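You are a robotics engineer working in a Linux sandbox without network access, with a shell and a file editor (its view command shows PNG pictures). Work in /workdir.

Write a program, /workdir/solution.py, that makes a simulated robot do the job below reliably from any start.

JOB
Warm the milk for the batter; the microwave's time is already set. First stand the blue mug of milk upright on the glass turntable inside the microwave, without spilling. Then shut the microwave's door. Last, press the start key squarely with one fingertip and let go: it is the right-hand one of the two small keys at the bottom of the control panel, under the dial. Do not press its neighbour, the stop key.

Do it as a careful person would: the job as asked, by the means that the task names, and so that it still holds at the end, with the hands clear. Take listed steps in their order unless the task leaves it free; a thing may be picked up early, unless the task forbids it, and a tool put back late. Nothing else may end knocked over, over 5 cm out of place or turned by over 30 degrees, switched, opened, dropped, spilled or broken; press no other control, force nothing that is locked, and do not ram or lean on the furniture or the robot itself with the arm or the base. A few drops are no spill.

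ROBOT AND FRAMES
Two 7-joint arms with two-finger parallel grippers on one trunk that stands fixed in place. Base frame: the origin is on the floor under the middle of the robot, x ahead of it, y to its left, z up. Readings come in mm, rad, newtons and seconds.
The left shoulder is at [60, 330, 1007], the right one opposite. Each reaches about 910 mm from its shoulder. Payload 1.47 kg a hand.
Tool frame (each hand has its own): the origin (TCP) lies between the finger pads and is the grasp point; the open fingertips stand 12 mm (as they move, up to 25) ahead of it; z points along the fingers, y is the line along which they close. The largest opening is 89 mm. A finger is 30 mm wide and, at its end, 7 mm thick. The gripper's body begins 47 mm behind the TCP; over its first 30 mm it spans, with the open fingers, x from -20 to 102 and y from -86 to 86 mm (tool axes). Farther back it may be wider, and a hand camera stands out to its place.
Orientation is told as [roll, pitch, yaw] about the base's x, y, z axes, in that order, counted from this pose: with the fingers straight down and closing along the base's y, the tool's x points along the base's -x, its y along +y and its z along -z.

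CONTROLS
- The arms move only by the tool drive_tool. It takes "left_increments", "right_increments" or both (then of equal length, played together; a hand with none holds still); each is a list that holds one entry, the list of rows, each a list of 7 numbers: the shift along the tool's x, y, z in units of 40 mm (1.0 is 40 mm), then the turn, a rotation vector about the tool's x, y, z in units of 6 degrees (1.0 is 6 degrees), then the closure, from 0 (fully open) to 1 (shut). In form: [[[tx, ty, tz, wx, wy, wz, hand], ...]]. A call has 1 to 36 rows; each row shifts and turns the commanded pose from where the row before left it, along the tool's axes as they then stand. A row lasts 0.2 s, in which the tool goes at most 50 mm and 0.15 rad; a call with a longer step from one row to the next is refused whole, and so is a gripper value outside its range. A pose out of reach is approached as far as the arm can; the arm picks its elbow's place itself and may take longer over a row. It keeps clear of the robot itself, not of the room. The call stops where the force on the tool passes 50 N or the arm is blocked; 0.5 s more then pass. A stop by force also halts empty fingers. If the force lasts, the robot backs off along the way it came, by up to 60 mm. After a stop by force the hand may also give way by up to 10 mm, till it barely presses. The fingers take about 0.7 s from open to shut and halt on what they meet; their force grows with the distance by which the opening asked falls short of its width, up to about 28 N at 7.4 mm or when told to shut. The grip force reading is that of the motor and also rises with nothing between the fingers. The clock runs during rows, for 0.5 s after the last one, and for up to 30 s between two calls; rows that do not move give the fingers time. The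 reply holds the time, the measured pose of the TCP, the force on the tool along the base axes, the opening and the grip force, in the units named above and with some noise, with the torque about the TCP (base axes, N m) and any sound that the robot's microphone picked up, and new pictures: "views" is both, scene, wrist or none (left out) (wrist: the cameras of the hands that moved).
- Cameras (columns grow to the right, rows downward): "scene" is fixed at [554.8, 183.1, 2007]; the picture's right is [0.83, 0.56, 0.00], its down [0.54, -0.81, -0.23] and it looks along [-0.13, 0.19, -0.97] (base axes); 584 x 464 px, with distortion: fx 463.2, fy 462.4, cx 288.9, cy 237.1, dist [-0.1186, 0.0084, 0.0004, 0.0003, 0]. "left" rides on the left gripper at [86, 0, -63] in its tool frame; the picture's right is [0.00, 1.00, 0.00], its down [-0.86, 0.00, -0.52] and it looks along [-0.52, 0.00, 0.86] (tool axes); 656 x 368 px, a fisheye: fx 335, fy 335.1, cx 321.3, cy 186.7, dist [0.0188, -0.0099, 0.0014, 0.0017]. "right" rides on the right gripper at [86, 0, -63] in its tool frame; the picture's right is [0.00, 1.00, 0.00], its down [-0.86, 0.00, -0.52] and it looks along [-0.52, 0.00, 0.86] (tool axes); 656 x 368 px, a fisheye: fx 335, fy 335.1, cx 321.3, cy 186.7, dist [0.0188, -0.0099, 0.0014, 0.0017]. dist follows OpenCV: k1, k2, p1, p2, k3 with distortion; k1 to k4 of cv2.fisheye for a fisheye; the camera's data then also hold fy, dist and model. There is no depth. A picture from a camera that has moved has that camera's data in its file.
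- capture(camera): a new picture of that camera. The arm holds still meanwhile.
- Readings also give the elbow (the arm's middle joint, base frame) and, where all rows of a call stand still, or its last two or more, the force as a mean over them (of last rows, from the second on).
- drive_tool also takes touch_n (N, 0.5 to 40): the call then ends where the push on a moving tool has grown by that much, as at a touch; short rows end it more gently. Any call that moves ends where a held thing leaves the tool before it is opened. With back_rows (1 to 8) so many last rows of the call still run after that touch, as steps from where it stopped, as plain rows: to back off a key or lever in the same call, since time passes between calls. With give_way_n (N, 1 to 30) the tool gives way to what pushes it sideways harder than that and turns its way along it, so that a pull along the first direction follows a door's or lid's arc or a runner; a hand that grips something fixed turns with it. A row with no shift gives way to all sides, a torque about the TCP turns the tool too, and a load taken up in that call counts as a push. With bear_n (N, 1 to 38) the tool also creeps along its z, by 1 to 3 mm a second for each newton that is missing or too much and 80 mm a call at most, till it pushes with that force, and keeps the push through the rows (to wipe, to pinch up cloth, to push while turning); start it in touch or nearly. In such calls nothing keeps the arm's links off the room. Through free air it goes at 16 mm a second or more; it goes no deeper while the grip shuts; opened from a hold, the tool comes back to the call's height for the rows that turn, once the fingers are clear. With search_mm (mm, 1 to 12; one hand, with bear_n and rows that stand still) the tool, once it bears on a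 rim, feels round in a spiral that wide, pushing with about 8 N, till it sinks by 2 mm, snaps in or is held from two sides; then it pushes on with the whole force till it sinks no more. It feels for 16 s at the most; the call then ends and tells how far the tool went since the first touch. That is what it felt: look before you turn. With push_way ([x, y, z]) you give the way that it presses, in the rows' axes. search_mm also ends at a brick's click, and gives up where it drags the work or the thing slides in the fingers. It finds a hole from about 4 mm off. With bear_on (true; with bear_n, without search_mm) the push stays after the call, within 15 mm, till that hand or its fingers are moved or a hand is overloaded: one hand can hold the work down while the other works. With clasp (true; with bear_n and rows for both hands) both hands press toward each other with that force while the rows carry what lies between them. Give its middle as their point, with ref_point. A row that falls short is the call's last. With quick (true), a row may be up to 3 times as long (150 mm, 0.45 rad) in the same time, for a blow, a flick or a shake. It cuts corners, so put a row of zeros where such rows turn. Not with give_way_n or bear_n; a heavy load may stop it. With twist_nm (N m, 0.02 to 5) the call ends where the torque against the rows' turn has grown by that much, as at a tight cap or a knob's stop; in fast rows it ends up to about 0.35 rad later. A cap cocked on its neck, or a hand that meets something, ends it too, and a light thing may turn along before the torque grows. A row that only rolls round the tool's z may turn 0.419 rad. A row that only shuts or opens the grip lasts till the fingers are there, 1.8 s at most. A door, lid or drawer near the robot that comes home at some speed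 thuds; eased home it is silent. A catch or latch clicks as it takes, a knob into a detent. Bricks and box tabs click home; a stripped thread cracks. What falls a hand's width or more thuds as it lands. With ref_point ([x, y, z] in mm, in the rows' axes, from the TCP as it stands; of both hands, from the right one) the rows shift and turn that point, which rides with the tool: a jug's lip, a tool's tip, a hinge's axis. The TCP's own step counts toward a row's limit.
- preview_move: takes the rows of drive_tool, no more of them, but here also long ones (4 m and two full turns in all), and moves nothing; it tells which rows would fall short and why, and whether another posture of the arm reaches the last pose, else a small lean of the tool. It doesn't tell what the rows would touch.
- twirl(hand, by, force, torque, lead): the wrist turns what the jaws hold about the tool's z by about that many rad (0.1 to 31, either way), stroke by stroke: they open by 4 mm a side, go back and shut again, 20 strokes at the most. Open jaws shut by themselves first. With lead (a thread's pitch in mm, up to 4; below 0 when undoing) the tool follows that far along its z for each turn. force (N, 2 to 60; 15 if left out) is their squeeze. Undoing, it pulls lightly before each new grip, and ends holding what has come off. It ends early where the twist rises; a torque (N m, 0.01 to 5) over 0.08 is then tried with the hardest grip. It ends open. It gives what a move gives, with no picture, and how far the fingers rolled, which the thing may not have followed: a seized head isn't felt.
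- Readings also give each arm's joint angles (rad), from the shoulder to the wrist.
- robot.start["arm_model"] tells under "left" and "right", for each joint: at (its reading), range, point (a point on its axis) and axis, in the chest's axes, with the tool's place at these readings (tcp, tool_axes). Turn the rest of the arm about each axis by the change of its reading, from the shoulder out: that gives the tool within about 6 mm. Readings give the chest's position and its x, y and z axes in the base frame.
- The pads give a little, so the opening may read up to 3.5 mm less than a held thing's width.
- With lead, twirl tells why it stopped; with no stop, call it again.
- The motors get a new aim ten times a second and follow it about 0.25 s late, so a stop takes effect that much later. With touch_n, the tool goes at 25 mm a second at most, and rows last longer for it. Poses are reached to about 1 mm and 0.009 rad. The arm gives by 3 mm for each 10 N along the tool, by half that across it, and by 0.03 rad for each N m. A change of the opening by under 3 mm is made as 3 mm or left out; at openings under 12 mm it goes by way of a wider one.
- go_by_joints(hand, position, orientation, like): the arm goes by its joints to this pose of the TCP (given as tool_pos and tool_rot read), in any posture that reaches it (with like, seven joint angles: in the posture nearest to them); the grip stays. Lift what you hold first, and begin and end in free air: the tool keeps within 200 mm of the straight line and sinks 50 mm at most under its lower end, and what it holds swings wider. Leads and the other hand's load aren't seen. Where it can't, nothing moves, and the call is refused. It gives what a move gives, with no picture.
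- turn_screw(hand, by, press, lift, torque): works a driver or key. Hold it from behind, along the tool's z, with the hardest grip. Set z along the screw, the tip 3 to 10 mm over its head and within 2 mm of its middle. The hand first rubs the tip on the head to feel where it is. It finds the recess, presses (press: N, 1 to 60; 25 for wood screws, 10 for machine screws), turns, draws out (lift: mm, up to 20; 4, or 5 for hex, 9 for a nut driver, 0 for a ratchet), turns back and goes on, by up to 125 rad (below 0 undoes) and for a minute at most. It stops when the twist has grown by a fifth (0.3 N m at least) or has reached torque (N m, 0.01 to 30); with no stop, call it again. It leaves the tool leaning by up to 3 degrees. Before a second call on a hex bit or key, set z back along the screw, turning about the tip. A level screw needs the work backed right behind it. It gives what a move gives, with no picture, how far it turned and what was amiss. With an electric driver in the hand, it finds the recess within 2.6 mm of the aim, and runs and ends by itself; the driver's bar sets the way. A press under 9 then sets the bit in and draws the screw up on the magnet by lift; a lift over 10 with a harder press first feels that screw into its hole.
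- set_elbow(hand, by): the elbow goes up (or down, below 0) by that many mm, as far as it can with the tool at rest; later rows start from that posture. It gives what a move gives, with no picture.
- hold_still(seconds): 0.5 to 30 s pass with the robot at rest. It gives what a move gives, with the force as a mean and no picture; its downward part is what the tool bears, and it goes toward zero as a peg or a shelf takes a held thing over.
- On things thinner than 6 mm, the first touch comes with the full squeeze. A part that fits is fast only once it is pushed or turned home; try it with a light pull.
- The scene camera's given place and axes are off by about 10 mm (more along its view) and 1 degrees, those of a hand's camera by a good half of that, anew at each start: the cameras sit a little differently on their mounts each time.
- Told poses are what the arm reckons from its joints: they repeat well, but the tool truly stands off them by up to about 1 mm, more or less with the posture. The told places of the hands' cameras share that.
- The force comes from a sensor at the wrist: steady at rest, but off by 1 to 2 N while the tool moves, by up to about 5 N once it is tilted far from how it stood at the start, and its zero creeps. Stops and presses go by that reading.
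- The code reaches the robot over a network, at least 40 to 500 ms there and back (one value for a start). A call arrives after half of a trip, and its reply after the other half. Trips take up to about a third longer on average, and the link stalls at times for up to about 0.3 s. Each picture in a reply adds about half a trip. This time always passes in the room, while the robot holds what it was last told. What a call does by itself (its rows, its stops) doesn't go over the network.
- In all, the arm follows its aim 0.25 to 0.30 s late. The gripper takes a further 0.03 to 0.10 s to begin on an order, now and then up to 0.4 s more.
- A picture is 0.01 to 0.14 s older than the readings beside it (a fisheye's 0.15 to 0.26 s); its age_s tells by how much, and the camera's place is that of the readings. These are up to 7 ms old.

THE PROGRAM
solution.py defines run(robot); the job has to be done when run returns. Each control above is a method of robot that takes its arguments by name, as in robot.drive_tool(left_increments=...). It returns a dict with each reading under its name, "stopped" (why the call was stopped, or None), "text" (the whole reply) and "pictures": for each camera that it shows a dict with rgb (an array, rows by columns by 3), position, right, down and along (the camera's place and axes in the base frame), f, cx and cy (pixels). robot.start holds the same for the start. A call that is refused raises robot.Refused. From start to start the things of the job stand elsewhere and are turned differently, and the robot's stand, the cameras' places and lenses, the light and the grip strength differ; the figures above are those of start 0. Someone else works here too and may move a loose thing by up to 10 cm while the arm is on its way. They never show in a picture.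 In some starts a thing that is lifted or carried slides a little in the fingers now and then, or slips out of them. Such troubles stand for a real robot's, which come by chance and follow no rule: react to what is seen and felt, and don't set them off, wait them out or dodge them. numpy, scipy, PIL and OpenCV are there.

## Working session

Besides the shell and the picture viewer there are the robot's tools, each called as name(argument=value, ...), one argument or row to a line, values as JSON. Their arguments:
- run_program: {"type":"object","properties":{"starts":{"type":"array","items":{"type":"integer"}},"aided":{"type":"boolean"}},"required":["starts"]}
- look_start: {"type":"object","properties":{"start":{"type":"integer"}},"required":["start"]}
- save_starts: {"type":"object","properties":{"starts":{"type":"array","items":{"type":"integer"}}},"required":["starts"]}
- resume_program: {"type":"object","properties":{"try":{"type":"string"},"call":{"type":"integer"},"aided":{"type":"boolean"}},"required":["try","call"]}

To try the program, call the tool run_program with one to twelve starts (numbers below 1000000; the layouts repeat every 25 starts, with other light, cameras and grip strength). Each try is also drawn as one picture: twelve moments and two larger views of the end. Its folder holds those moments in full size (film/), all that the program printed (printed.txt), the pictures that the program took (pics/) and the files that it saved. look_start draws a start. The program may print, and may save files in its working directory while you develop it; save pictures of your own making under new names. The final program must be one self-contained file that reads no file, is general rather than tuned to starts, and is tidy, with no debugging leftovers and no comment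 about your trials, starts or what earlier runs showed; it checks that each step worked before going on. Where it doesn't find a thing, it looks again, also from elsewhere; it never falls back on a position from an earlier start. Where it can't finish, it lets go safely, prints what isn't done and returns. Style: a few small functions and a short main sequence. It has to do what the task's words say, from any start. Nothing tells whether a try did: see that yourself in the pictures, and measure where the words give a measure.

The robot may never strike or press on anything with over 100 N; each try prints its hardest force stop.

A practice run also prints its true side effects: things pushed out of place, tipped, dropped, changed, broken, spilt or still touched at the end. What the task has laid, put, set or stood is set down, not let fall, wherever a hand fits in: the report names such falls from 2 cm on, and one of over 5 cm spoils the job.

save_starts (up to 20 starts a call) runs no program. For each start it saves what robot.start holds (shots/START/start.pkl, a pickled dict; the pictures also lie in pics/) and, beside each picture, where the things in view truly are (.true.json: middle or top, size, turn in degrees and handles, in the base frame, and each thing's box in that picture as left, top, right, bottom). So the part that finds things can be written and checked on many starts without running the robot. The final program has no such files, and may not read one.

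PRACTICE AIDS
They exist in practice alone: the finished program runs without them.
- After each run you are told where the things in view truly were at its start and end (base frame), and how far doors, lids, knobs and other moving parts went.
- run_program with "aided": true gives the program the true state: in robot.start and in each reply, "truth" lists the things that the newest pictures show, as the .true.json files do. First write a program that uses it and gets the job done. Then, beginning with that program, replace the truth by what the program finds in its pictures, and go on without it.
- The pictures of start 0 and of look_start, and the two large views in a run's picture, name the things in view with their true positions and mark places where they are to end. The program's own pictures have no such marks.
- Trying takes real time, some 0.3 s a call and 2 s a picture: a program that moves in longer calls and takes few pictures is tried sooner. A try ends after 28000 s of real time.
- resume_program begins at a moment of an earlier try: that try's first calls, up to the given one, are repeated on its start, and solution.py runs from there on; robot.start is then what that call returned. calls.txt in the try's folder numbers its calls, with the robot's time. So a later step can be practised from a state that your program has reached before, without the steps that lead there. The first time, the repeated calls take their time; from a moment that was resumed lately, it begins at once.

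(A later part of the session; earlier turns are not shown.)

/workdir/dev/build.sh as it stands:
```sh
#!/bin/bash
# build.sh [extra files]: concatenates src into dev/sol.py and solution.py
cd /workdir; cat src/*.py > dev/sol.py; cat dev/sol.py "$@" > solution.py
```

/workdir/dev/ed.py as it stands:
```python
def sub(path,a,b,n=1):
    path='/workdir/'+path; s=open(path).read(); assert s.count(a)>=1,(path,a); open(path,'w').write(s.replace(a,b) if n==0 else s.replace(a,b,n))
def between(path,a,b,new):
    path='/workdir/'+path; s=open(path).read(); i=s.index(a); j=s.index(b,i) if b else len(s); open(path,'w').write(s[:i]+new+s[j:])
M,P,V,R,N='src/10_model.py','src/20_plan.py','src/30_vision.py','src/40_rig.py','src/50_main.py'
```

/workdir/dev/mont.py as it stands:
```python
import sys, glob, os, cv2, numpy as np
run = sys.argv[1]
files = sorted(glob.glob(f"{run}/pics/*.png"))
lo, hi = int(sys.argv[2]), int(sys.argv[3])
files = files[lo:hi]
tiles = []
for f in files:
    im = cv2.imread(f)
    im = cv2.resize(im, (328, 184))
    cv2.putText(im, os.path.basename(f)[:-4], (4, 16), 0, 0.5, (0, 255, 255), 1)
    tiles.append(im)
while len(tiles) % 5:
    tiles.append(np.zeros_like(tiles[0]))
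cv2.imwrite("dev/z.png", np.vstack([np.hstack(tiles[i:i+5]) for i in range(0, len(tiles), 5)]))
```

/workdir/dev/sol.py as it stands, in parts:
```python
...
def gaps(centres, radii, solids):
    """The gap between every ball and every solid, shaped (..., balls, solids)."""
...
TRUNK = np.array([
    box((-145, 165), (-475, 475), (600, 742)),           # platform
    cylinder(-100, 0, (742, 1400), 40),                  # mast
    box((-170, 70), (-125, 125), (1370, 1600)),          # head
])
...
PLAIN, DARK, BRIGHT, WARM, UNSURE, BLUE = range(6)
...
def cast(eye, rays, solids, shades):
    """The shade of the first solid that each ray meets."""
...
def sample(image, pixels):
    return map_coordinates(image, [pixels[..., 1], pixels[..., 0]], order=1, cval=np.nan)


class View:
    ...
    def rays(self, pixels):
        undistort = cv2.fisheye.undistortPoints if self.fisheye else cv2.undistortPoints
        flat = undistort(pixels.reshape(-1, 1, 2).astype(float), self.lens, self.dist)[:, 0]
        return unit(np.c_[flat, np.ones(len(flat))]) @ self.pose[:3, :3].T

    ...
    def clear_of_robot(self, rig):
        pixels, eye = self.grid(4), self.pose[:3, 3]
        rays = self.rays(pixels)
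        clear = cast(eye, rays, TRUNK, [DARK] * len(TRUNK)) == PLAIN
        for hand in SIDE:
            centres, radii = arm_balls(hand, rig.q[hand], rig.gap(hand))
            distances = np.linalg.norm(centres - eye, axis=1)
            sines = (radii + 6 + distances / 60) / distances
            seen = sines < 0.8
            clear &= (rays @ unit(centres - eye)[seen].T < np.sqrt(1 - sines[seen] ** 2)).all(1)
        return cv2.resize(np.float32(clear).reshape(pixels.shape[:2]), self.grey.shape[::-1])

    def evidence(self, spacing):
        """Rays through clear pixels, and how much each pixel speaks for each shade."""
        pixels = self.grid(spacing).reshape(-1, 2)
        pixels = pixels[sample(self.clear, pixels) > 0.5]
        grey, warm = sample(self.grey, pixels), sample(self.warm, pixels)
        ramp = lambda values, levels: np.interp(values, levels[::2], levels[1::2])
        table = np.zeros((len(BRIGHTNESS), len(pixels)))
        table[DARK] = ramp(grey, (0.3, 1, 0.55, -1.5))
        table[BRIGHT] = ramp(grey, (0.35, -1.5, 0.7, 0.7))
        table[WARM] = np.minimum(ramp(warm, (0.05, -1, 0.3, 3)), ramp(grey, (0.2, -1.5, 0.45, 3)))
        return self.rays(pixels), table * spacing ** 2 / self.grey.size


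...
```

run_program(
  starts=[2012,2013,2014,2015,2016,2017,2018,2019,2020,2021,2022,2023],
)

```text
start 2012: the program ran to its end; ended at 455 s after 187 calls; force stops 0; side effects: none; picture: runs/019_start2012/film.png
truly, at the start (base frame, mm): mug middle [506.0, -306.0, 957.0], turned 54.0 degrees; microwave plate top [898.0, -272.0, 962.0], turned -128.0 degrees; microwave door middle [732.0, 133.0, 1061.0], turned to 100.0 degrees (shut 0.0, open 100.0); microwave start button middle [584.0, -352.0, 959.0], slid to -0.0 (shut 0.0, open 2.0); microwave stop button middle [611.0, -318.0, 959.0], slid to -0.0 (shut 0.0, open 2.0); microwave time dial middle [590.0, -329.0, 1067.0], turned to 30.0 degrees (shut 0.0, open 330.0)
truly, at the end (base frame, mm): mug middle [880.0, -280.0, 1009.0], turned 68.0 degrees; microwave door middle [762.0, -153.0, 1061.0], turned to -0.0 degrees (shut 0.0, open 100.0); microwave start button middle [584.0, -352.0, 959.0], slid to -0.0 (shut 0.0, open 2.0); microwave stop button middle [611.0, -318.0, 959.0], slid to -0.0 (shut 0.0, open 2.0); microwave time dial middle [590.0, -329.0, 1067.0], turned to 30.0 degrees (shut 0.0, open 330.0); stand mixer beater middle [510.0, -637.0, 1036.0], turned to -0.0 degrees (shut 0.0, open 180.0); mixer bowl middle [498.0, -651.0, 1026.0], turned -128.0 degrees; microwave turntable middle [898.0, -272.0, 958.0], turned to 435.6 degrees (shut 0.0, open 90.0); stand mixer head middle [573.0, -687.0, 1196.0], turned to -0.0 degrees (shut 0.0, open 50.0)
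truly, parts that move: microwave door turns from 0 (shut) to 100 (open) degrees: 100 at the start, -0 to 100 on the way, -0 at the end; microwave start button slides from 0 (shut) to 2 (open) mm: -0 at the start, -0 to 1.9 on the way, -0 at the end; microwave stop button slides from 0 (shut) to 2 (open) mm: -0 at the start, -0 to -0 on the way, -0 at the end; microwave time dial turns from 0 (shut) to 330 (open) degrees: 30 at the start, 30 to 30 on the way, 30 at the end; stand mixer head turns from 0 (shut) to 50 (open) degrees: -0 at the start, -0 to -0 on the way, -0 at the end; stand mixer beater turns from 0 (shut) to 180 (open) degrees: -0 at the start, -0 to -0 on the way, -0 at the end; top kitchen unit drawer slides from 0 (shut) to 475 (open) mm: 0 at the start, 0 to 0 on the way, 0 at the end; microwave turntable turns from 0 (shut) to 90 (open) degrees: 0 at the start, 0 to 435.6 on the way, 435.6 at the end

start 2013: the program ran to its end; ended at 419 s after 165 calls; force stops 0; side effects: none; picture: runs/019_start2013/film.png
truly, at the start (base frame, mm): mug middle [676.0, -133.0, 957.0], turned 6.0 degrees; microwave plate top [947.0, 136.0, 962.0], turned -87.0 degrees; microwave door middle [555.0, 330.0, 1061.0], turned to 100.0 degrees (shut 0.0, open 100.0); microwave start button middle [764.0, -132.0, 959.0], slid to -0.0 (shut 0.0, open 2.0); microwave stop button middle [761.0, -88.0, 959.0], slid to -0.0 (shut 0.0, open 2.0); microwave time dial middle [754.0, -110.0, 1067.0], turned to 30.0 degrees (shut 0.0, open 330.0)
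truly, at the end (base frame, mm): mug middle [944.0, 126.0, 1009.0], turned 56.0 degrees; microwave door middle [766.0, 135.0, 1061.0], turned to -0.0 degrees (shut 0.0, open 100.0); microwave start button middle [764.0, -132.0, 959.0], slid to -0.0 (shut 0.0, open 2.0); microwave stop button middle [761.0, -88.0, 959.0], slid to -0.0 (shut 0.0, open 2.0); microwave time dial middle [754.0, -110.0, 1067.0], turned to 30.0 degrees (shut 0.0, open 330.0); stand mixer beater middle [896.0, -394.0, 1036.0], turned to -0.0 degrees (shut 0.0, open 180.0); mixer bowl middle [897.0, -413.0, 1026.0], turned -87.0 degrees; stand mixer head middle [977.0, -390.0, 1196.0], turned to -0.0 degrees (shut 0.0, open 50.0); microwave turntable middle [947.0, 136.0, 958.0], turned to 429.7 degrees (shut 0.0, open 90.0)
truly, parts that move: microwave door turns from 0 (shut) to 100 (open) degrees: 100 at the start, -0 to 100 on the way, -0 at the end; microwave start button slides from 0 (shut) to 2 (open) mm: -0 at the start, -0 to 1.7 on the way, -0 at the end; microwave stop button slides from 0 (shut) to 2 (open) mm: -0 at the start, -0 to -0 on the way, -0 at the end; microwave time dial turns from 0 (shut) to 330 (open) degrees: 30 at the start, 30 to 30 on the way, 30 at the end; stand mixer beater turns from 0 (shut) to 180 (open) degrees: -0 at the start, -0 to -0 on the way, -0 at the end; stand mixer head turns from 0 (shut) to 50 (open) degrees: -0 at the start, -0 to -0 on the way, -0 at the end; microwave turntable turns from 0 (shut) to 90 (open) degrees: 0 at the start, 0 to 429.7 on the way, 429.7 at the end; top kitchen unit drawer slides from 0 (shut) to 475 (open) mm: 0 at the start, 0 to 0 on the way, 0 at the end

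start 2014: the program ran to its end; ended at 403 s after 169 calls; force stops 0; side effects: none; picture: runs/019_start2014/film.png
truly, at the start (base frame, mm): mug middle [408.0, -545.0, 957.0], turned 116.0 degrees; microwave plate top [714.0, -636.0, 962.0], turned -141.0 degrees; microwave door middle [637.0, -206.0, 1061.0], turned to 100.0 degrees (shut 0.0, open 100.0); microwave start button middle [389.0, -648.0, 959.0], slid to -0.0 (shut 0.0, open 2.0); microwave stop button middle [423.0, -620.0, 959.0], slid to -0.0 (shut 0.0, open 2.0); microwave time dial middle [401.0, -627.0, 1067.0], turned to 30.0 degrees (shut 0.0, open 330.0)
truly, at the end (base frame, mm): mug middle [726.0, -630.0, 1009.0], turned 73.0 degrees; microwave plate top [714.0, -636.0, 962.0], turned -58.0 degrees; microwave door middle [606.0, -491.0, 1061.0], turned to -0.0 degrees (shut 0.0, open 100.0); microwave start button middle [389.0, -648.0, 959.0], slid to -0.0 (shut 0.0, open 2.0); microwave stop button middle [423.0, -620.0, 959.0], slid to -0.0 (shut 0.0, open 2.0); microwave time dial middle [401.0, -627.0, 1067.0], turned to 30.0 degrees (shut 0.0, open 330.0); stand mixer beater middle [256.0, -911.0, 1036.0], turned to -0.0 degrees (shut 0.0, open 180.0); mixer bowl middle [242.0, -922.0, 1026.0], turned -141.0 degrees; microwave turntable middle [714.0, -636.0, 958.0], turned to 442.5 degrees (shut 0.0, open 90.0); stand mixer head middle [308.0, -973.0, 1196.0], turned to -0.0 degrees (shut 0.0, open 50.0)
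truly, parts that move: microwave door turns from 0 (shut) to 100 (open) degrees: 100 at the start, -0 to 100 on the way, -0 at the end; microwave start button slides from 0 (shut) to 2 (open) mm: -0 at the start, -0 to 2 on the way, -0 at the end; microwave stop button slides from 0 (shut) to 2 (open) mm: -0 at the start, -0 to -0 on the way, -0 at the end; microwave time dial turns from 0 (shut) to 330 (open) degrees: 30 at the start, 30 to 30 on the way, 30 at the end; microwave turntable turns from 0 (shut) to 90 (open) degrees: 0 at the start, 0 to 442.5 on the way, 442.5 at the end; stand mixer beater turns from 0 (shut) to 180 (open) degrees: -0 at the start, -0 to -0 on the way, -0 at the end; top kitchen unit drawer slides from 0 (shut) to 475 (open) mm: 0 at the start, 0 to 0 on the way, 0 at the end; stand mixer head turns from 0 (shut) to 50 (open) degrees: -0 at the start, -0 to -0 on the way, -0 at the end

start 2015: the program ran to its end; ended at 381 s after 163 calls; force stops 0; side effects: none; picture: runs/019_start2015/film.png
truly, at the start (base frame, mm): mug middle [372.0, -508.0, 957.0], turned 17.0 degrees; microwave plate top [761.0, -523.0, 962.0], turned -135.0 degrees; microwave door middle [640.0, -103.0, 1061.0], turned to 100.0 degrees (shut 0.0, open 100.0); microwave start button middle [439.0, -568.0, 959.0], slid to -0.0 (shut 0.0, open 2.0); microwave stop button middle [470.0, -537.0, 959.0], slid to -0.0 (shut 0.0, open 2.0); microwave time dial middle [448.0, -546.0, 1067.0], turned to 30.0 degrees (shut 0.0, open 330.0)
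truly, at the end (base frame, mm): mug middle [775.0, -525.0, 1009.0], turned 41.0 degrees; microwave plate top [761.0, -523.0, 962.0], turned -45.0 degrees; microwave door middle [638.0, -390.0, 1061.0], turned to -0.0 degrees (shut 0.0, open 100.0); microwave start button middle [439.0, -568.0, 959.0], slid to -0.0 (shut 0.0, open 2.0); microwave stop button middle [470.0, -537.0, 959.0], slid to -0.0 (shut 0.0, open 2.0); microwave time dial middle [448.0, -546.0, 1067.0], turned to 30.0 degrees (shut 0.0, open 330.0); stand mixer beater middle [334.0, -843.0, 1036.0], turned to -0.0 degrees (shut 0.0, open 180.0); mixer bowl middle [321.0, -856.0, 1026.0], turned -135.0 degrees; microwave turntable middle [761.0, -523.0, 958.0], turned to 449.8 degrees (shut 0.0, open 90.0)
truly, parts that move: microwave door turns from 0 (shut) to 100 (open) degrees: 100 at the start, -0 to 100 on the way, -0 at the end; microwave start button slides from 0 (shut) to 2 (open) mm: -0 at the start, -0 to 2 on the way, -0 at the end; microwave stop button slides from 0 (shut) to 2 (open) mm: -0 at the start, -0 to -0 on the way, -0 at the end; microwave time dial turns from 0 (shut) to 330 (open) degrees: 30 at the start, 30 to 30 on the way, 30 at the end; stand mixer head turns from 0 (shut) to 50 (open) degrees: -0 at the start, -0 to -0 on the way, -0 at the end; stand mixer beater turns from 0 (shut) to 180 (open) degrees: -0 at the start, -0 to -0 on the way, -0 at the end; top kitchen unit drawer slides from 0 (shut) to 475 (open) mm: 0 at the start, 0 to 0 on the way, 0 at the end; microwave turntable turns from 0 (shut) to 90 (open) degrees: 0 at the start, 0 to 449.8 on the way, 449.8 at the end

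start 2016: the program ran to its end; ended at 306 s after 131 calls; force stops 0; side effects: none; picture: runs/019_start2016/film.png
truly, at the start (base frame, mm): mug middle [200.0, -753.0, 957.0], turned 48.0 degrees; microwave plate top [687.0, -701.0, 962.0], turned -141.0 degrees; microwave door middle [615.0, -270.0, 1061.0], turned to 100.0 degrees (shut 0.0, open 100.0); microwave start button middle [362.0, -709.0, 959.0], slid to -0.0 (shut 0.0, open 2.0); microwave stop button middle [397.0, -682.0, 959.0], slid to -0.0 (shut 0.0, open 2.0); microwave time dial middle [374.0, -688.0, 1067.0], turned to 30.0 degrees (shut 0.0, open 330.0); stand mixer beater middle [227.0, -970.0, 1036.0], turned to -0.0 degrees (shut 0.0, open 180.0)
truly, at the end (base frame, mm): mug middle [665.0, -674.0, 1009.0], turned 48.0 degrees; microwave plate top [687.0, -701.0, 962.0], turned -102.0 degrees; microwave door middle [581.0, -555.0, 1061.0], turned to -0.0 degrees (shut 0.0, open 100.0); microwave start button middle [362.0, -709.0, 959.0], slid to -0.0 (shut 0.0, open 2.0); microwave stop button middle [397.0, -682.0, 959.0], slid to -0.0 (shut 0.0, open 2.0); microwave time dial middle [374.0, -688.0, 1067.0], turned to 30.0 degrees (shut 0.0, open 330.0); stand mixer beater middle [227.0, -970.0, 1036.0], turned to -0.0 degrees (shut 0.0, open 180.0); mixer bowl middle [212.0, -982.0, 1026.0], turned -141.0 degrees; stand mixer head middle [277.0, -1033.0, 1196.0], turned to -0.0 degrees (shut 0.0, open 50.0); microwave turntable middle [687.0, -701.0, 958.0], turned to 399.3 degrees (shut 0.0, open 90.0)
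truly, parts that move: microwave door turns from 0 (shut) to 100 (open) degrees: 100 at the start, -0 to 100 on the way, -0 at the end; microwave start button slides from 0 (shut) to 2 (open) mm: -0 at the start, -0 to 1.6 on the way, -0 at the end; microwave stop button slides from 0 (shut) to 2 (open) mm: -0 at the start, -0 to -0 on the way, -0 at the end; microwave time dial turns from 0 (shut) to 330 (open) degrees: 30 at the start, 30 to 30 on the way, 30 at the end; stand mixer beater turns from 0 (shut) to 180 (open) degrees: -0 at the start, -0 to -0 on the way, -0 at the end; stand mixer head turns from 0 (shut) to 50 (open) degrees: -0 at the start, -0 to -0 on the way, -0 at the end; top kitchen unit drawer slides from 0 (shut) to 475 (open) mm: 0 at the start, 0 to 0 on the way, 0 at the end; second kitchen unit drawer slides from 0 (shut) to 475 (open) mm: 0 at the start, 0 to 0 on the way, 0 at the end

start 2017: the program ran to its end; ended at 167 s after 79 calls; force stops 0; side effects: none; picture: runs/019_start2017/film.png
truly, at the start (base frame, mm): mug middle [417.0, 90.0, 957.0], turned 63.0 degrees; microwave plate top [672.0, 254.0, 962.0], turned -87.0 degrees; microwave door middle [282.0, 450.0, 1061.0], turned to 100.0 degrees (shut 0.0, open 100.0); microwave start button middle [488.0, -13.0, 959.0], slid to -0.0 (shut 0.0, open 2.0); microwave stop button middle [486.0, 31.0, 959.0], slid to -0.0 (shut 0.0, open 2.0); microwave time dial middle [478.0, 9.0, 1067.0], turned to 30.0 degrees (shut 0.0, open 330.0)
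truly, at the end (base frame, mm): mug middle [659.0, 279.0, 1009.0], turned 62.0 degrees; microwave plate top [672.0, 254.0, 962.0], turned -87.0 degrees; microwave door middle [282.0, 450.0, 1061.0], turned to 100.0 degrees (shut 0.0, open 100.0); microwave start button middle [488.0, -13.0, 959.0], slid to -0.0 (shut 0.0, open 2.0); microwave stop button middle [486.0, 31.0, 959.0], slid to -0.0 (shut 0.0, open 2.0); microwave time dial middle [478.0, 9.0, 1067.0], turned to 30.0 degrees (shut 0.0, open 330.0); microwave turntable middle [672.0, 254.0, 958.0], turned to 0.0 degrees (shut 0.0, open 90.0)
truly, parts that move: microwave door turns from 0 (shut) to 100 (open) degrees: 100 at the start, 100 to 100 on the way, 100 at the end; microwave start button slides from 0 (shut) to 2 (open) mm: -0 at the start, -0 to -0 on the way, -0 at the end; microwave stop button slides from 0 (shut) to 2 (open) mm: -0 at the start, -0 to -0 on the way, -0 at the end; microwave time dial turns from 0 (shut) to 330 (open) degrees: 30 at the start, 30 to 30 on the way, 30 at the end; stand mixer head turns from 0 (shut) to 50 (open) degrees: -0 at the start, -0 to -0 on the way, -0 at the end; stand mixer beater turns from 0 (shut) to 180 (open) degrees: -0 at the start, -0 to -0 on the way, -0 at the end; microwave turntable turns from 0 (shut) to 90 (open) degrees: 0 at the start, 0 to 0 on the way, 0 at the end
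Not done: shutting the door, pressing the start key; the robot's shoulder stands in the door's swing.

start 2018: the program ran to its end; ended at 378 s after 157 calls; force stops 0; side effects: none; picture: runs/019_start2018/film.png
truly, at the start (base frame, mm): mug middle [725.0, -248.0, 957.0], turned -159.0 degrees; microwave plate top [940.0, 212.0, 962.0], turned -84.0 degrees; microwave door middle [538.0, 382.0, 1061.0], turned to 100.0 degrees (shut 0.0, open 100.0); microwave start button middle [773.0, -66.0, 959.0], slid to -0.0 (shut 0.0, open 2.0); microwave stop button middle [768.0, -23.0, 959.0], slid to -0.0 (shut 0.0, open 2.0)
truly, at the end (base frame, mm): mug middle [951.0, 195.0, 1009.0], turned -14.0 degrees; microwave door middle [760.0, 201.0, 1061.0], turned to -0.0 degrees (shut 0.0, open 100.0); microwave start button middle [773.0, -66.0, 959.0], slid to -0.0 (shut 0.0, open 2.0); microwave stop button middle [768.0, -23.0, 959.0], slid to -0.0 (shut 0.0, open 2.0); microwave time dial middle [762.0, -45.0, 1067.0], turned to 30.0 degrees (shut 0.0, open 330.0); stand mixer beater middle [921.0, -321.0, 1036.0], turned to -0.0 degrees (shut 0.0, open 180.0); mixer bowl middle [923.0, -339.0, 1026.0], turned -84.0 degrees
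truly, parts that move: microwave door turns from 0 (shut) to 100 (open) degrees: 100 at the start, -0 to 100 on the way, -0 at the end; microwave start button slides from 0 (shut) to 2 (open) mm: -0 at the start, -0 to 1.2 on the way, -0 at the end; microwave stop button slides from 0 (shut) to 2 (open) mm: -0 at the start, -0 to -0 on the way, -0 at the end; microwave time dial turns from 0 (shut) to 330 (open) degrees: 30 at the start, 30 to 30 on the way, 30 at the end; stand mixer beater turns from 0 (shut) to 180 (open) degrees: -0 at the start, -0 to -0 on the way, -0 at the end; stand mixer head turns from 0 (shut) to 50 (open) degrees: -0 at the start, -0 to -0 on the way, -0 at the end; microwave turntable turns from 0 (shut) to 90 (open) degrees: 0 at the start, 0 to 163 on the way, 163 at the end; top kitchen unit drawer slides from 0 (shut) to 475 (open) mm: 0 at the start, 0 to 0 on the way, 0 at the end

start 2019: the program crashed; ended at 0 s after 0 calls; force stops 0; side effects: none; picture: runs/019_start2019/film.png
truly, at the start (base frame, mm): mug middle [487.0, 69.0, 957.0], turned 148.0 degrees; microwave plate top [775.0, 174.0, 962.0], turned -94.0 degrees; microwave door middle [410.0, 415.0, 1061.0], turned to 100.0 degrees (shut 0.0, open 100.0); microwave start button middle [560.0, -69.0, 959.0], slid to -0.0 (shut 0.0, open 2.0); microwave stop button middle [563.0, -25.0, 959.0], slid to -0.0 (shut 0.0, open 2.0); microwave time dial middle [553.0, -47.0, 1067.0], turned to 30.0 degrees (shut 0.0, open 330.0); stand mixer beater middle [659.0, -346.0, 1036.0], turned to -0.0 degrees (shut 0.0, open 180.0); mixer bowl middle [658.0, -365.0, 1026.0], turned -94.0 degrees
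truly, at the end (base frame, mm): mug middle [487.0, 69.0, 957.0], turned 148.0 degrees; microwave plate top [775.0, 174.0, 962.0], turned -94.0 degrees; microwave door middle [410.0, 415.0, 1061.0], turned to 100.0 degrees (shut 0.0, open 100.0); microwave start button middle [560.0, -69.0, 959.0], slid to -0.0 (shut 0.0, open 2.0); microwave stop button middle [563.0, -25.0, 959.0], slid to -0.0 (shut 0.0, open 2.0); microwave time dial middle [553.0, -47.0, 1067.0], turned to 30.0 degrees (shut 0.0, open 330.0); stand mixer beater middle [659.0, -346.0, 1036.0], turned to -0.0 degrees (shut 0.0, open 180.0); mixer bowl middle [658.0, -365.0, 1026.0], turned -94.0 degrees
truly, parts that move: microwave door turns from 0 (shut) to 100 (open) degrees: 100 at the start, 100 to 100 on the way, 100 at the end; microwave start button slides from 0 (shut) to 2 (open) mm: -0 at the start, -0 to -0 on the way, -0 at the end; microwave stop button slides from 0 (shut) to 2 (open) mm: -0 at the start, -0 to -0 on the way, -0 at the end; microwave time dial turns from 0 (shut) to 330 (open) degrees: 30 at the start, 30 to 30 on the way, 30 at the end; stand mixer beater turns from 0 (shut) to 180 (open) degrees: -0 at the start, -0 to -0 on the way, -0 at the end
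Traceback (most recent call last):
  File "solution.py", line 1371, in run
    world = find_oven(rig)
  File "solution.py", line 1130, in find_oven
    oven, door = search_oven(views)
                 ~~~~~~~~~~~^^^^^^^
  File "solution.py", line 793, in search_oven
    score = oven_scorer(views, 18)
  File "solution.py", line 781, in oven_scorer
    evidence = [(view.pose[:3, 3], *view.evidence(spacing)) for view in views]
                                    ~~~~~~~~~~~~~^^^^^^^^^
  File "solution.py", line 766, in evidence
    return self.rays(pixels), table * spacing ** 2 / self.grey.size
           ~~~~~~~~~^^^^^^^^
  File "solution.py", line 736, in rays
    flat = undistort(pixels.reshape(-1, 1, 2).astype(float), self.lens, self.dist)[:, 0]
           ~~~~~~~~~^^^^^^^^^^^^^^^^^^^^^^^^^^^^^^^^^^^^^^^^^^^^^^^^^^^^^^^^^^^^^^
cv2.error: OpenCV(4.12.0) /io/opencv/modules/calib3d/src/undistort.dispatch.cpp:347: error: (-215:Assertion failed) CV_IS_MAT(_src) && CV_IS_MAT(_dst) && (_src->rows == 1 || _src->cols == 1) && (_dst->rows == 1 || _dst->cols == 1) && _src->cols + _src->rows - 1 == _dst->rows + _dst->cols - 1 && (CV_MAT_TYPE(_src->type) == CV_32FC2 || CV_MAT_TYPE(_src->type) == CV_64FC2) && (CV_MAT_TYPE(_dst->type) == CV_32FC2 || CV_MAT_TYPE(_dst->type) == CV_64FC2) in function 'cvUndistortPointsInternal'

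start 2020: the program ran to its end; ended at 354 s after 136 calls; force stops 0; side effects: none; picture: runs/019_start2020/film.png
truly, at the start (base frame, mm): mug middle [408.0, -610.0, 957.0], turned 47.0 degrees; microwave plate top [790.0, -621.0, 962.0], turned -138.0 degrees; microwave door middle [693.0, -195.0, 1061.0], turned to 100.0 degrees (shut 0.0, open 100.0); microwave start button middle [467.0, -649.0, 959.0], slid to -0.0 (shut 0.0, open 2.0); microwave stop button middle [500.0, -619.0, 959.0], slid to -0.0 (shut 0.0, open 2.0); microwave time dial middle [477.0, -627.0, 1067.0], turned to 30.0 degrees (shut 0.0, open 330.0)
truly, at the end (base frame, mm): mug middle [782.0, -623.0, 1009.0], turned 101.0 degrees; microwave plate top [790.0, -621.0, 962.0], turned -45.0 degrees; microwave door middle [675.0, -482.0, 1061.0], turned to -0.0 degrees (shut 0.0, open 100.0); microwave start button middle [467.0, -649.0, 959.0], slid to -0.0 (shut 0.0, open 2.0); microwave stop button middle [500.0, -619.0, 959.0], slid to -0.0 (shut 0.0, open 2.0); microwave time dial middle [477.0, -627.0, 1067.0], turned to 30.0 degrees (shut 0.0, open 330.0); stand mixer beater middle [347.0, -917.0, 1036.0], turned to -0.0 degrees (shut 0.0, open 180.0); mixer bowl middle [333.0, -930.0, 1026.0], turned -138.0 degrees; stand mixer head middle [401.0, -977.0, 1196.0], turned to -0.0 degrees (shut 0.0, open 50.0)
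truly, parts that move: microwave door turns from 0 (shut) to 100 (open) degrees: 100 at the start, -0 to 100 on the way, -0 at the end; microwave start button slides from 0 (shut) to 2 (open) mm: -0 at the start, -0 to 2 on the way, -0 at the end; microwave stop button slides from 0 (shut) to 2 (open) mm: -0 at the start, -0 to -0 on the way, -0 at the end; microwave time dial turns from 0 (shut) to 330 (open) degrees: 30 at the start, 30 to 30 on the way, 30 at the end; stand mixer beater turns from 0 (shut) to 180 (open) degrees: -0 at the start, -0 to -0 on the way, -0 at the end; stand mixer head turns from 0 (shut) to 50 (open) degrees: -0 at the start, -0 to -0 on the way, -0 at the end; top kitchen unit drawer slides from 0 (shut) to 475 (open) mm: 0 at the start, 0 to 0 on the way, 0 at the end; microwave turntable turns from 0 (shut) to 90 (open) degrees: 0 at the start, 0 to 220.1 on the way, 220.1 at the end

start 2021: the program ran to its end; ended at 488 s after 202 calls; force stops 0; side effects: none; picture: runs/019_start2021/film.png
truly, at the start (base frame, mm): mug middle [736.0, -160.0, 957.0], turned 174.0 degrees; microwave plate top [966.0, 244.0, 962.0], turned -84.0 degrees; microwave door middle [564.0, 415.0, 1061.0], turned to 100.0 degrees (shut 0.0, open 100.0); microwave start button middle [798.0, -34.0, 959.0], slid to -0.0 (shut 0.0, open 2.0); microwave stop button middle [793.0, 10.0, 959.0], slid to -0.0 (shut 0.0, open 2.0)
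truly, at the end (base frame, mm): mug middle [951.0, 258.0, 1009.0], turned 64.0 degrees; microwave door middle [786.0, 233.0, 1061.0], turned to -0.0 degrees (shut 0.0, open 100.0); microwave start button middle [798.0, -34.0, 959.0], slid to -0.0 (shut 0.0, open 2.0); microwave stop button middle [793.0, 10.0, 959.0], slid to -0.0 (shut 0.0, open 2.0); microwave time dial middle [787.0, -13.0, 1067.0], turned to 30.0 degrees (shut 0.0, open 330.0); stand mixer beater middle [945.0, -289.0, 1036.0], turned to -0.0 degrees (shut 0.0, open 180.0); mixer bowl middle [947.0, -307.0, 1026.0], turned -84.0 degrees
truly, parts that move: microwave door turns from 0 (shut) to 100 (open) degrees: 100 at the start, -0 to 100 on the way, -0 at the end; microwave start button slides from 0 (shut) to 2 (open) mm: -0 at the start, -0 to 1.7 on the way, -0 at the end; microwave stop button slides from 0 (shut) to 2 (open) mm: -0 at the start, -0 to -0 on the way, -0 at the end; microwave time dial turns from 0 (shut) to 330 (open) degrees: 30 at the start, 30 to 30 on the way, 30 at the end; stand mixer beater turns from 0 (shut) to 180 (open) degrees: -0 at the start, -0 to -0 on the way, -0 at the end; stand mixer head turns from 0 (shut) to 50 (open) degrees: -0 at the start, -0 to -0 on the way, -0 at the end; top kitchen unit drawer slides from 0 (shut) to 475 (open) mm: 0 at the start, 0 to 0 on the way, 0 at the end; second kitchen unit drawer slides from 0 (shut) to 475 (open) mm: 0 at the start, 0 to 0 on the way, 0 at the end

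start 2022: the program ran to its end; ended at 151 s after 60 calls; force stops 0; side effects: none; picture: runs/019_start2022/film.png
truly, at the start (base frame, mm): mug middle [392.0, 1.0, 957.0], turned -62.0 degrees; microwave plate top [643.0, 189.0, 962.0], turned -92.0 degrees; microwave door middle [270.0, 416.0, 1061.0], turned to 100.0 degrees (shut 0.0, open 100.0); microwave start button middle [438.0, -62.0, 959.0], slid to -0.0 (shut 0.0, open 2.0); microwave stop button middle [439.0, -18.0, 959.0], slid to -0.0 (shut 0.0, open 2.0); microwave time dial middle [429.0, -40.0, 1067.0], turned to 30.0 degrees (shut 0.0, open 330.0); microwave turntable middle [643.0, 189.0, 958.0], turned to 0.0 degrees (shut 0.0, open 90.0); stand mixer beater middle [546.0, -336.0, 1036.0], turned to -0.0 degrees (shut 0.0, open 180.0)
truly, at the end (base frame, mm): mug middle [645.0, 185.0, 1009.0], turned -44.0 degrees; microwave plate top [643.0, 189.0, 962.0], turned -92.0 degrees; microwave door middle [270.0, 416.0, 1061.0], turned to 100.0 degrees (shut 0.0, open 100.0); microwave start button middle [438.0, -62.0, 959.0], slid to -0.0 (shut 0.0, open 2.0); microwave stop button middle [439.0, -18.0, 959.0], slid to -0.0 (shut 0.0, open 2.0); microwave time dial middle [429.0, -40.0, 1067.0], turned to 30.0 degrees (shut 0.0, open 330.0); microwave turntable middle [643.0, 189.0, 958.0], turned to -0.0 degrees (shut 0.0, open 90.0)
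truly, parts that move: microwave door turns from 0 (shut) to 100 (open) degrees: 100 at the start, 100 to 100 on the way, 100 at the end; microwave start button slides from 0 (shut) to 2 (open) mm: -0 at the start, -0 to -0 on the way, -0 at the end; microwave stop button slides from 0 (shut) to 2 (open) mm: -0 at the start, -0 to -0 on the way, -0 at the end; microwave time dial turns from 0 (shut) to 330 (open) degrees: 30 at the start, 30 to 30 on the way, 30 at the end; microwave turntable turns from 0 (shut) to 90 (open) degrees: 0 at the start, 0 to 0 on the way, -0 at the end; stand mixer beater turns from 0 (shut) to 180 (open) degrees: -0 at the start, -0 to -0 on the way, -0 at the end; stand mixer head turns from 0 (shut) to 50 (open) degrees: -0 at the start, -0 to -0 on the way, -0 at the end; top kitchen unit drawer slides from 0 (shut) to 475 (open) mm: 0 at the start, 0 to 0 on the way, 0 at the end
Not done: shutting the door, pressing the start key; the robot's shoulder stands in the door's swing.

start 2023: the program ran to its end; ended at 375 s after 162 calls; force stops 0; side effects: none; picture: runs/019_start2023/film.png
truly, at the start (base frame, mm): mug middle [648.0, -394.0, 957.0], turned -5.0 degrees; microwave plate top [906.0, 152.0, 962.0], turned -90.0 degrees; microwave door middle [525.0, 367.0, 1061.0], turned to 100.0 degrees (shut 0.0, open 100.0); microwave start button middle [709.0, -105.0, 959.0], slid to -0.0 (shut 0.0, open 2.0); microwave stop button middle [709.0, -61.0, 959.0], slid to -0.0 (shut 0.0, open 2.0)
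truly, at the end (base frame, mm): mug middle [922.0, 165.0, 1009.0], turned 60.0 degrees; microwave plate top [906.0, 152.0, 962.0], turned -1.0 degrees; microwave door middle [725.0, 161.0, 1061.0], turned to -0.0 degrees (shut 0.0, open 100.0); microwave start button middle [709.0, -105.0, 959.0], slid to -0.0 (shut 0.0, open 2.0); microwave stop button middle [709.0, -61.0, 959.0], slid to -0.0 (shut 0.0, open 2.0); microwave time dial middle [700.0, -83.0, 1067.0], turned to 30.0 degrees (shut 0.0, open 330.0); stand mixer beater middle [827.0, -375.0, 1036.0], turned to -0.0 degrees (shut 0.0, open 180.0); mixer bowl middle [826.0, -393.0, 1026.0], turned -90.0 degrees; stand mixer head middle [907.0, -375.0, 1196.0], turned to -0.0 degrees (shut 0.0, open 50.0)
truly, parts that move: microwave door turns from 0 (shut) to 100 (open) degrees: 100 at the start, -0 to 100 on the way, -0 at the end; microwave start button slides from 0 (shut) to 2 (open) mm: -0 at the start, -0 to 2 on the way, -0 at the end; microwave stop button slides from 0 (shut) to 2 (open) mm: -0 at the start, -0 to -0 on the way, -0 at the end; microwave time dial turns from 0 (shut) to 330 (open) degrees: 30 at the start, 30 to 30 on the way, 30 at the end; stand mixer beater turns from 0 (shut) to 180 (open) degrees: -0 at the start, -0 to -0 on the way, -0 at the end; stand mixer head turns from 0 (shut) to 50 (open) degrees: -0 at the start, -0 to -0 on the way, -0 at the end; top kitchen unit drawer slides from 0 (shut) to 475 (open) mm: 0 at the start, 0 to 0 on the way, 0 at the end; stand mixer speed dial turns from 0 (shut) to 120 (open) degrees: 0 at the start, 0 to 0 on the way, 0 at the end
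```

```bash
cd /workdir && OMP_NUM_THREADS=1 python3 dev/mont.py runs/019_start2019 0 3; cat runs/019_start2019/pics/000_scene.json; echo; ls shots | wc -l; ls shots | tr '\n' ' '; echo; cat dev/v17.py | head -30
```

```text
{"position": [-15.8, 37.0, 1501.3], "right": [0.3946, -0.9189, 0.0], "down": [-0.6285, -0.2699, -0.7295], "along": [0.6703, 0.2878, -0.684], "f": 315.1, "cx": 288.9, "cy": 237.1, "fy": 314.5, "dist": [-0.1186, 0.0084, 0.0004, 0.0003, 0], "model": "radial", "age_s": 0.045}
26
0 1 10 11 12 13 14 15 16 17 18 19 2 20 2010 21 22 23 24 3 4 5 6 7 8 9 
from v2 import *
for run in sys.argv[1:]:
  M=new_mounts(); V=[]; out=[]
  for i,tag,c,p,rig,T in sequence(run):
    if i==0: o=true_pose(T)
    if T['microwave door']['now']<90: break
    v=View(c,p,rig,M)
    if v.open_hand is None: continue
    tm=true_mug(T['mug']); v.screens=screens(o,rad(100),tm); V.append(v)
    if i==0: continue
    o,sh=fit_oven(V,o,M,(14,8,5,3)); d=distance(v.pose,tm)
    if len(V)==3: out.append('empty %.2f'%search_mug(v,o,True)[1])
    elif tm[2,3]>950: out.append('inside %.2f/%.2f counter %.2f'%(search_mug(v,o,True)[1],search_mug(v,o,True)[1],search_mug(v,o,False)[1]))
    else: out.append('aim %.2f'%refine_mug(v,tm)[1])
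  print(run,*out,flush=True)
```

View /workdir/dev/z.png

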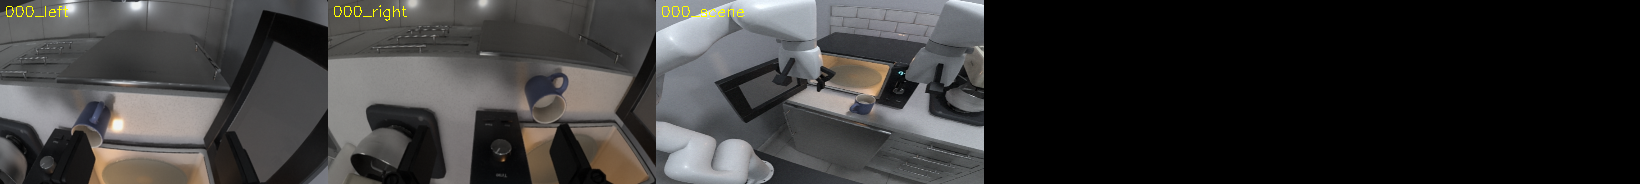

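save_starts(
  starts=[2019],
)

```text
shots/2019: start.pkl, pics/000_scene.true.json, pics/000_right.true.json, pics/000_left.true.json
```

```bash
cd /workdir && python3 - <<'EOF'
import sys; sys.path.insert(0,'dev')
from ed import *
sub(V,'''        clear = cast(eye, rays, TRUNK, [DARK] * len(TRUNK)) == PLAIN
''','''        trunk = TRUNK[gaps(eye[None], np.zeros(1), TRUNK)[0] > 30]      # the camera may sit in the head
        clear = cast(eye, rays, trunk, [DARK] * len(trunk)) == PLAIN
''')
sub(V,'''        pixels = pixels[sample(self.clear, pixels) > 0.5]
        grey, warm = sample(self.grey, pixels), sample(self.warm, pixels)
''','''        clear = sample(self.clear, pixels) > 0.5
        grey, warm = sample(self.grey, pixels), sample(self.warm, pixels)
''')
sub(V,'return self.rays(pixels), table * spacing ** 2 / self.grey.size','return self.rays(pixels)[clear], table[:, clear] * spacing ** 2 / self.grey.size')
EOF
dev/build.sh; cat dev/common.py | head; grep -l find_oven dev/[vt]*.py
```

```text
import pickle,numpy as np,cv2,json
np.set_printoptions(precision=1,suppress=True,linewidth=160)
def load(s):
    d=pickle.load(open(f'/workdir/shots/{s}/start.pkl','rb'))
    T={}
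    for c in ('scene','left','right'):
        for t in json.load(open(f'/workdir/shots/{s}/pics/000_{c}.true.json'))['things']: T[t['name']]=t
    return d,T
def Rz(a): return np.array([[np.cos(a),-np.sin(a),0],[np.sin(a),np.cos(a),0],[0,0,1]])
def true_oven(T):
dev/trace.py
```

save_starts(
  starts=[5000,5001,5002,5003,5004,5005,5006,5007,5008,5009,5010,5011,5012,5013,5014,5015,5016,5017,5018,5019],
)

```text
shots/5000: start.pkl, pics/000_scene.true.json, pics/000_right.true.json, pics/000_left.true.json
shots/5001: start.pkl, pics/000_scene.true.json, pics/000_right.true.json, pics/000_left.true.json
shots/5002: start.pkl, pics/000_scene.true.json, pics/000_right.true.json, pics/000_left.true.json
shots/5003: start.pkl, pics/000_scene.true.json, pics/000_right.true.json, pics/000_left.true.json
shots/5004: start.pkl, pics/000_scene.true.json, pics/000_right.true.json, pics/000_left.true.json
shots/5005: start.pkl, pics/000_scene.true.json, pics/000_right.true.json, pics/000_left.true.json
shots/5006: start.pkl, pics/000_scene.true.json, pics/000_right.true.json, pics/000_left.true.json
shots/5007: start.pkl, pics/000_scene.true.json, pics/000_right.true.json, pics/000_left.true.json
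shots/5008: start.pkl, pics/000_scene.true.json, pics/000_right.true.json, pics/000_left.true.json
shots/5009: start.pkl, pics/000_scene.true.json, pics/000_right.true.json, pics/000_left.true.json
shots/5010: start.pkl, pics/000_scene.true.json, pics/000_right.true.json, pics/000_left.true.json
shots/5011: start.pkl, pics/000_scene.true.json, pics/000_right.true.json, pics/000_left.true.json
shots/5012: start.pkl, pics/000_scene.true.json, pics/000_right.true.json, pics/000_left.true.json
shots/5013: start.pkl, pics/000_scene.true.json, pics/000_right.true.json, pics/000_left.true.json
shots/5014: start.pkl, pics/000_scene.true.json, pics/000_right.true.json, pics/000_left.true.json
shots/5015: start.pkl, pics/000_scene.true.json, pics/000_right.true.json, pics/000_left.true.json
shots/5016: start.pkl, pics/000_scene.true.json, pics/000_right.true.json, pics/000_left.true.json
shots/5017: start.pkl, pics/000_scene.true.json, pics/000_right.true.json, pics/000_left.true.json
shots/5018: start.pkl, pics/000_scene.true.json, pics/000_right.true.json, pics/000_left.true.json
shots/5019: start.pkl, pics/000_scene.true.json, pics/000_right.true.json, pics/000_left.true.json
```

save_starts(
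  starts=[5020,5021,5022,5023,5024,5025,5026,5027,5028,5029,5030,5031,5032,5033,5034,5035,5036,5037,5038,5039],
)

```text
shots/5020: start.pkl, pics/000_scene.true.json, pics/000_right.true.json, pics/000_left.true.json
shots/5021: start.pkl, pics/000_scene.true.json, pics/000_right.true.json, pics/000_left.true.json
shots/5022: start.pkl, pics/000_scene.true.json, pics/000_right.true.json, pics/000_left.true.json
shots/5023: start.pkl, pics/000_scene.true.json, pics/000_right.true.json, pics/000_left.true.json
shots/5024: start.pkl, pics/000_scene.true.json, pics/000_right.true.json, pics/000_left.true.json
shots/5025: start.pkl, pics/000_scene.true.json, pics/000_right.true.json, pics/000_left.true.json
shots/5026: start.pkl, pics/000_scene.true.json, pics/000_right.true.json, pics/000_left.true.json
shots/5027: start.pkl, pics/000_scene.true.json, pics/000_right.true.json, pics/000_left.true.json
shots/5028: start.pkl, pics/000_scene.true.json, pics/000_right.true.json, pics/000_left.true.json
shots/5029: start.pkl, pics/000_scene.true.json, pics/000_right.true.json, pics/000_left.true.json
shots/5030: start.pkl, pics/000_scene.true.json, pics/000_right.true.json, pics/000_left.true.json
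shots/5031: start.pkl, pics/000_scene.true.json, pics/000_right.true.json, pics/000_left.true.json
shots/5032: start.pkl, pics/000_scene.true.json, pics/000_right.true.json, pics/000_left.true.json
shots/5033: start.pkl, pics/000_scene.true.json, pics/000_right.true.json, pics/000_left.true.json
shots/5034: start.pkl, pics/000_scene.true.json, pics/000_right.true.json, pics/000_left.true.json
shots/5035: start.pkl, pics/000_scene.true.json, pics/000_right.true.json, pics/000_left.true.json
shots/5036: start.pkl, pics/000_scene.true.json, pics/000_right.true.json, pics/000_left.true.json
shots/5037: start.pkl, pics/000_scene.true.json, pics/000_right.true.json, pics/000_left.true.json
shots/5038: start.pkl, pics/000_scene.true.json, pics/000_right.true.json, pics/000_left.true.json
shots/5039: start.pkl, pics/000_scene.true.json, pics/000_right.true.json, pics/000_left.true.json
```

save_starts(
  starts=[5040,5041,5042,5043,5044,5045,5046,5047,5048,5049,5050,5051,5052,5053,5054,5055,5056,5057,5058,5059],
)

```text
shots/5040: start.pkl, pics/000_scene.true.json, pics/000_right.true.json, pics/000_left.true.json
shots/5041: start.pkl, pics/000_scene.true.json, pics/000_right.true.json, pics/000_left.true.json
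shots/5042: start.pkl, pics/000_scene.true.json, pics/000_right.true.json, pics/000_left.true.json
shots/5043: start.pkl, pics/000_scene.true.json, pics/000_right.true.json, pics/000_left.true.json
shots/5044: start.pkl, pics/000_scene.true.json, pics/000_right.true.json, pics/000_left.true.json
shots/5045: start.pkl, pics/000_scene.true.json, pics/000_right.true.json, pics/000_left.true.json
shots/5046: start.pkl, pics/000_scene.true.json, pics/000_right.true.json, pics/000_left.true.json
shots/5047: start.pkl, pics/000_scene.true.json, pics/000_right.true.json, pics/000_left.true.json
shots/5048: start.pkl, pics/000_scene.true.json, pics/000_right.true.json, pics/000_left.true.json
shots/5049: start.pkl, pics/000_scene.true.json, pics/000_right.true.json, pics/000_left.true.json
shots/5050: start.pkl, pics/000_scene.true.json, pics/000_right.true.json, pics/000_left.true.json
shots/5051: start.pkl, pics/000_scene.true.json, pics/000_right.true.json, pics/000_left.true.json
shots/5052: start.pkl, pics/000_scene.true.json, pics/000_right.true.json, pics/000_left.true.json
shots/5053: start.pkl, pics/000_scene.true.json, pics/000_right.true.json, pics/000_left.true.json
shots/5054: start.pkl, pics/000_scene.true.json, pics/000_right.true.json, pics/000_left.true.json
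shots/5055: start.pkl, pics/000_scene.true.json, pics/000_right.true.json, pics/000_left.true.json
shots/5056: start.pkl, pics/000_scene.true.json, pics/000_right.true.json, pics/000_left.true.json
shots/5057: start.pkl, pics/000_scene.true.json, pics/000_right.true.json, pics/000_left.true.json
shots/5058: start.pkl, pics/000_scene.true.json, pics/000_right.true.json, pics/000_left.true.json
shots/5059: start.pkl, pics/000_scene.true.json, pics/000_right.true.json, pics/000_left.true.json
```

save_starts(
  starts=[5060,5061,5062,5063,5064,5065,5066,5067,5068,5069,5070,5071,5072,5073,5074,5075,5076,5077,5078,5079],
)

```text
shots/5060: start.pkl, pics/000_scene.true.json, pics/000_right.true.json, pics/000_left.true.json
shots/5061: start.pkl, pics/000_scene.true.json, pics/000_right.true.json, pics/000_left.true.json
shots/5062: start.pkl, pics/000_scene.true.json, pics/000_right.true.json, pics/000_left.true.json
shots/5063: start.pkl, pics/000_scene.true.json, pics/000_right.true.json, pics/000_left.true.json
shots/5064: start.pkl, pics/000_scene.true.json, pics/000_right.true.json, pics/000_left.true.json
shots/5065: start.pkl, pics/000_scene.true.json, pics/000_right.true.json, pics/000_left.true.json
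shots/5066: start.pkl, pics/000_scene.true.json, pics/000_right.true.json, pics/000_left.true.json
shots/5067: start.pkl, pics/000_scene.true.json, pics/000_right.true.json, pics/000_left.true.json
shots/5068: start.pkl, pics/000_scene.true.json, pics/000_right.true.json, pics/000_left.true.json
shots/5069: start.pkl, pics/000_scene.true.json, pics/000_right.true.json, pics/000_left.true.json
shots/5070: start.pkl, pics/000_scene.true.json, pics/000_right.true.json, pics/000_left.true.json
shots/5071: start.pkl, pics/000_scene.true.json, pics/000_right.true.json, pics/000_left.true.json
shots/5072: start.pkl, pics/000_scene.true.json, pics/000_right.true.json, pics/000_left.true.json
shots/5073: start.pkl, pics/000_scene.true.json, pics/000_right.true.json, pics/000_left.true.json
shots/5074: start.pkl, pics/000_scene.true.json, pics/000_right.true.json, pics/000_left.true.json
shots/5075: start.pkl, pics/000_scene.true.json, pics/000_right.true.json, pics/000_left.true.json
shots/5076: start.pkl, pics/000_scene.true.json, pics/000_right.true.json, pics/000_left.true.json
shots/5077: start.pkl, pics/000_scene.true.json, pics/000_right.true.json, pics/000_left.true.json
shots/5078: start.pkl, pics/000_scene.true.json, pics/000_right.true.json, pics/000_left.true.json
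shots/5079: start.pkl, pics/000_scene.true.json, pics/000_right.true.json, pics/000_left.true.json
```

save_starts(
  starts=[5080,5081,5082,5083,5084,5085,5086,5087,5088,5089,5090,5091,5092,5093,5094,5095,5096,5097,5098,5099],
)

```text
shots/5080: start.pkl, pics/000_scene.true.json, pics/000_right.true.json, pics/000_left.true.json
shots/5081: start.pkl, pics/000_scene.true.json, pics/000_right.true.json, pics/000_left.true.json
shots/5082: start.pkl, pics/000_scene.true.json, pics/000_right.true.json, pics/000_left.true.json
shots/5083: start.pkl, pics/000_scene.true.json, pics/000_right.true.json, pics/000_left.true.json
shots/5084: start.pkl, pics/000_scene.true.json, pics/000_right.true.json, pics/000_left.true.json
shots/5085: start.pkl, pics/000_scene.true.json, pics/000_right.true.json, pics/000_left.true.json
shots/5086: start.pkl, pics/000_scene.true.json, pics/000_right.true.json, pics/000_left.true.json
shots/5087: start.pkl, pics/000_scene.true.json, pics/000_right.true.json, pics/000_left.true.json
shots/5088: start.pkl, pics/000_scene.true.json, pics/000_right.true.json, pics/000_left.true.json
shots/5089: start.pkl, pics/000_scene.true.json, pics/000_right.true.json, pics/000_left.true.json
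shots/5090: start.pkl, pics/000_scene.true.json, pics/000_right.true.json, pics/000_left.true.json
shots/5091: start.pkl, pics/000_scene.true.json, pics/000_right.true.json, pics/000_left.true.json
shots/5092: start.pkl, pics/000_scene.true.json, pics/000_right.true.json, pics/000_left.true.json
shots/5093: start.pkl, pics/000_scene.true.json, pics/000_right.true.json, pics/000_left.true.json
shots/5094: start.pkl, pics/000_scene.true.json, pics/000_right.true.json, pics/000_left.true.json
shots/5095: start.pkl, pics/000_scene.true.json, pics/000_right.true.json, pics/000_left.true.json
shots/5096: start.pkl, pics/000_scene.true.json, pics/000_right.true.json, pics/000_left.true.json
shots/5097: start.pkl, pics/000_scene.true.json, pics/000_right.true.json, pics/000_left.true.json
shots/5098: start.pkl, pics/000_scene.true.json, pics/000_right.true.json, pics/000_left.true.json
shots/5099: start.pkl, pics/000_scene.true.json, pics/000_right.true.json, pics/000_left.true.json
```

save_starts(
  starts=[5100,5101,5102,5103,5104,5105,5106,5107,5108,5109,5110,5111,5112,5113,5114,5115,5116,5117,5118,5119],
)

```text
shots/5100: start.pkl, pics/000_scene.true.json, pics/000_right.true.json, pics/000_left.true.json
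shots/5101: start.pkl, pics/000_scene.true.json, pics/000_right.true.json, pics/000_left.true.json
shots/5102: start.pkl, pics/000_scene.true.json, pics/000_right.true.json, pics/000_left.true.json
shots/5103: start.pkl, pics/000_scene.true.json, pics/000_right.true.json, pics/000_left.true.json
shots/5104: start.pkl, pics/000_scene.true.json, pics/000_right.true.json, pics/000_left.true.json
shots/5105: start.pkl, pics/000_scene.true.json, pics/000_right.true.json, pics/000_left.true.json
shots/5106: start.pkl, pics/000_scene.true.json, pics/000_right.true.json, pics/000_left.true.json
shots/5107: start.pkl, pics/000_scene.true.json, pics/000_right.true.json, pics/000_left.true.json
shots/5108: start.pkl, pics/000_scene.true.json, pics/000_right.true.json, pics/000_left.true.json
shots/5109: start.pkl, pics/000_scene.true.json, pics/000_right.true.json, pics/000_left.true.json
shots/5110: start.pkl, pics/000_scene.true.json, pics/000_right.true.json, pics/000_left.true.json
shots/5111: start.pkl, pics/000_scene.true.json, pics/000_right.true.json, pics/000_left.true.json
shots/5112: start.pkl, pics/000_scene.true.json, pics/000_right.true.json, pics/000_left.true.json
shots/5113: start.pkl, pics/000_scene.true.json, pics/000_right.true.json, pics/000_left.true.json
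shots/5114: start.pkl, pics/000_scene.true.json, pics/000_right.true.json, pics/000_left.true.json
shots/5115: start.pkl, pics/000_scene.true.json, pics/000_right.true.json, pics/000_left.true.json
shots/5116: start.pkl, pics/000_scene.true.json, pics/000_right.true.json, pics/000_left.true.json
shots/5117: start.pkl, pics/000_scene.true.json, pics/000_right.true.json, pics/000_left.true.json
shots/5118: start.pkl, pics/000_scene.true.json, pics/000_right.true.json, pics/000_left.true.json
shots/5119: start.pkl, pics/000_scene.true.json, pics/000_right.true.json, pics/000_left.true.json
```

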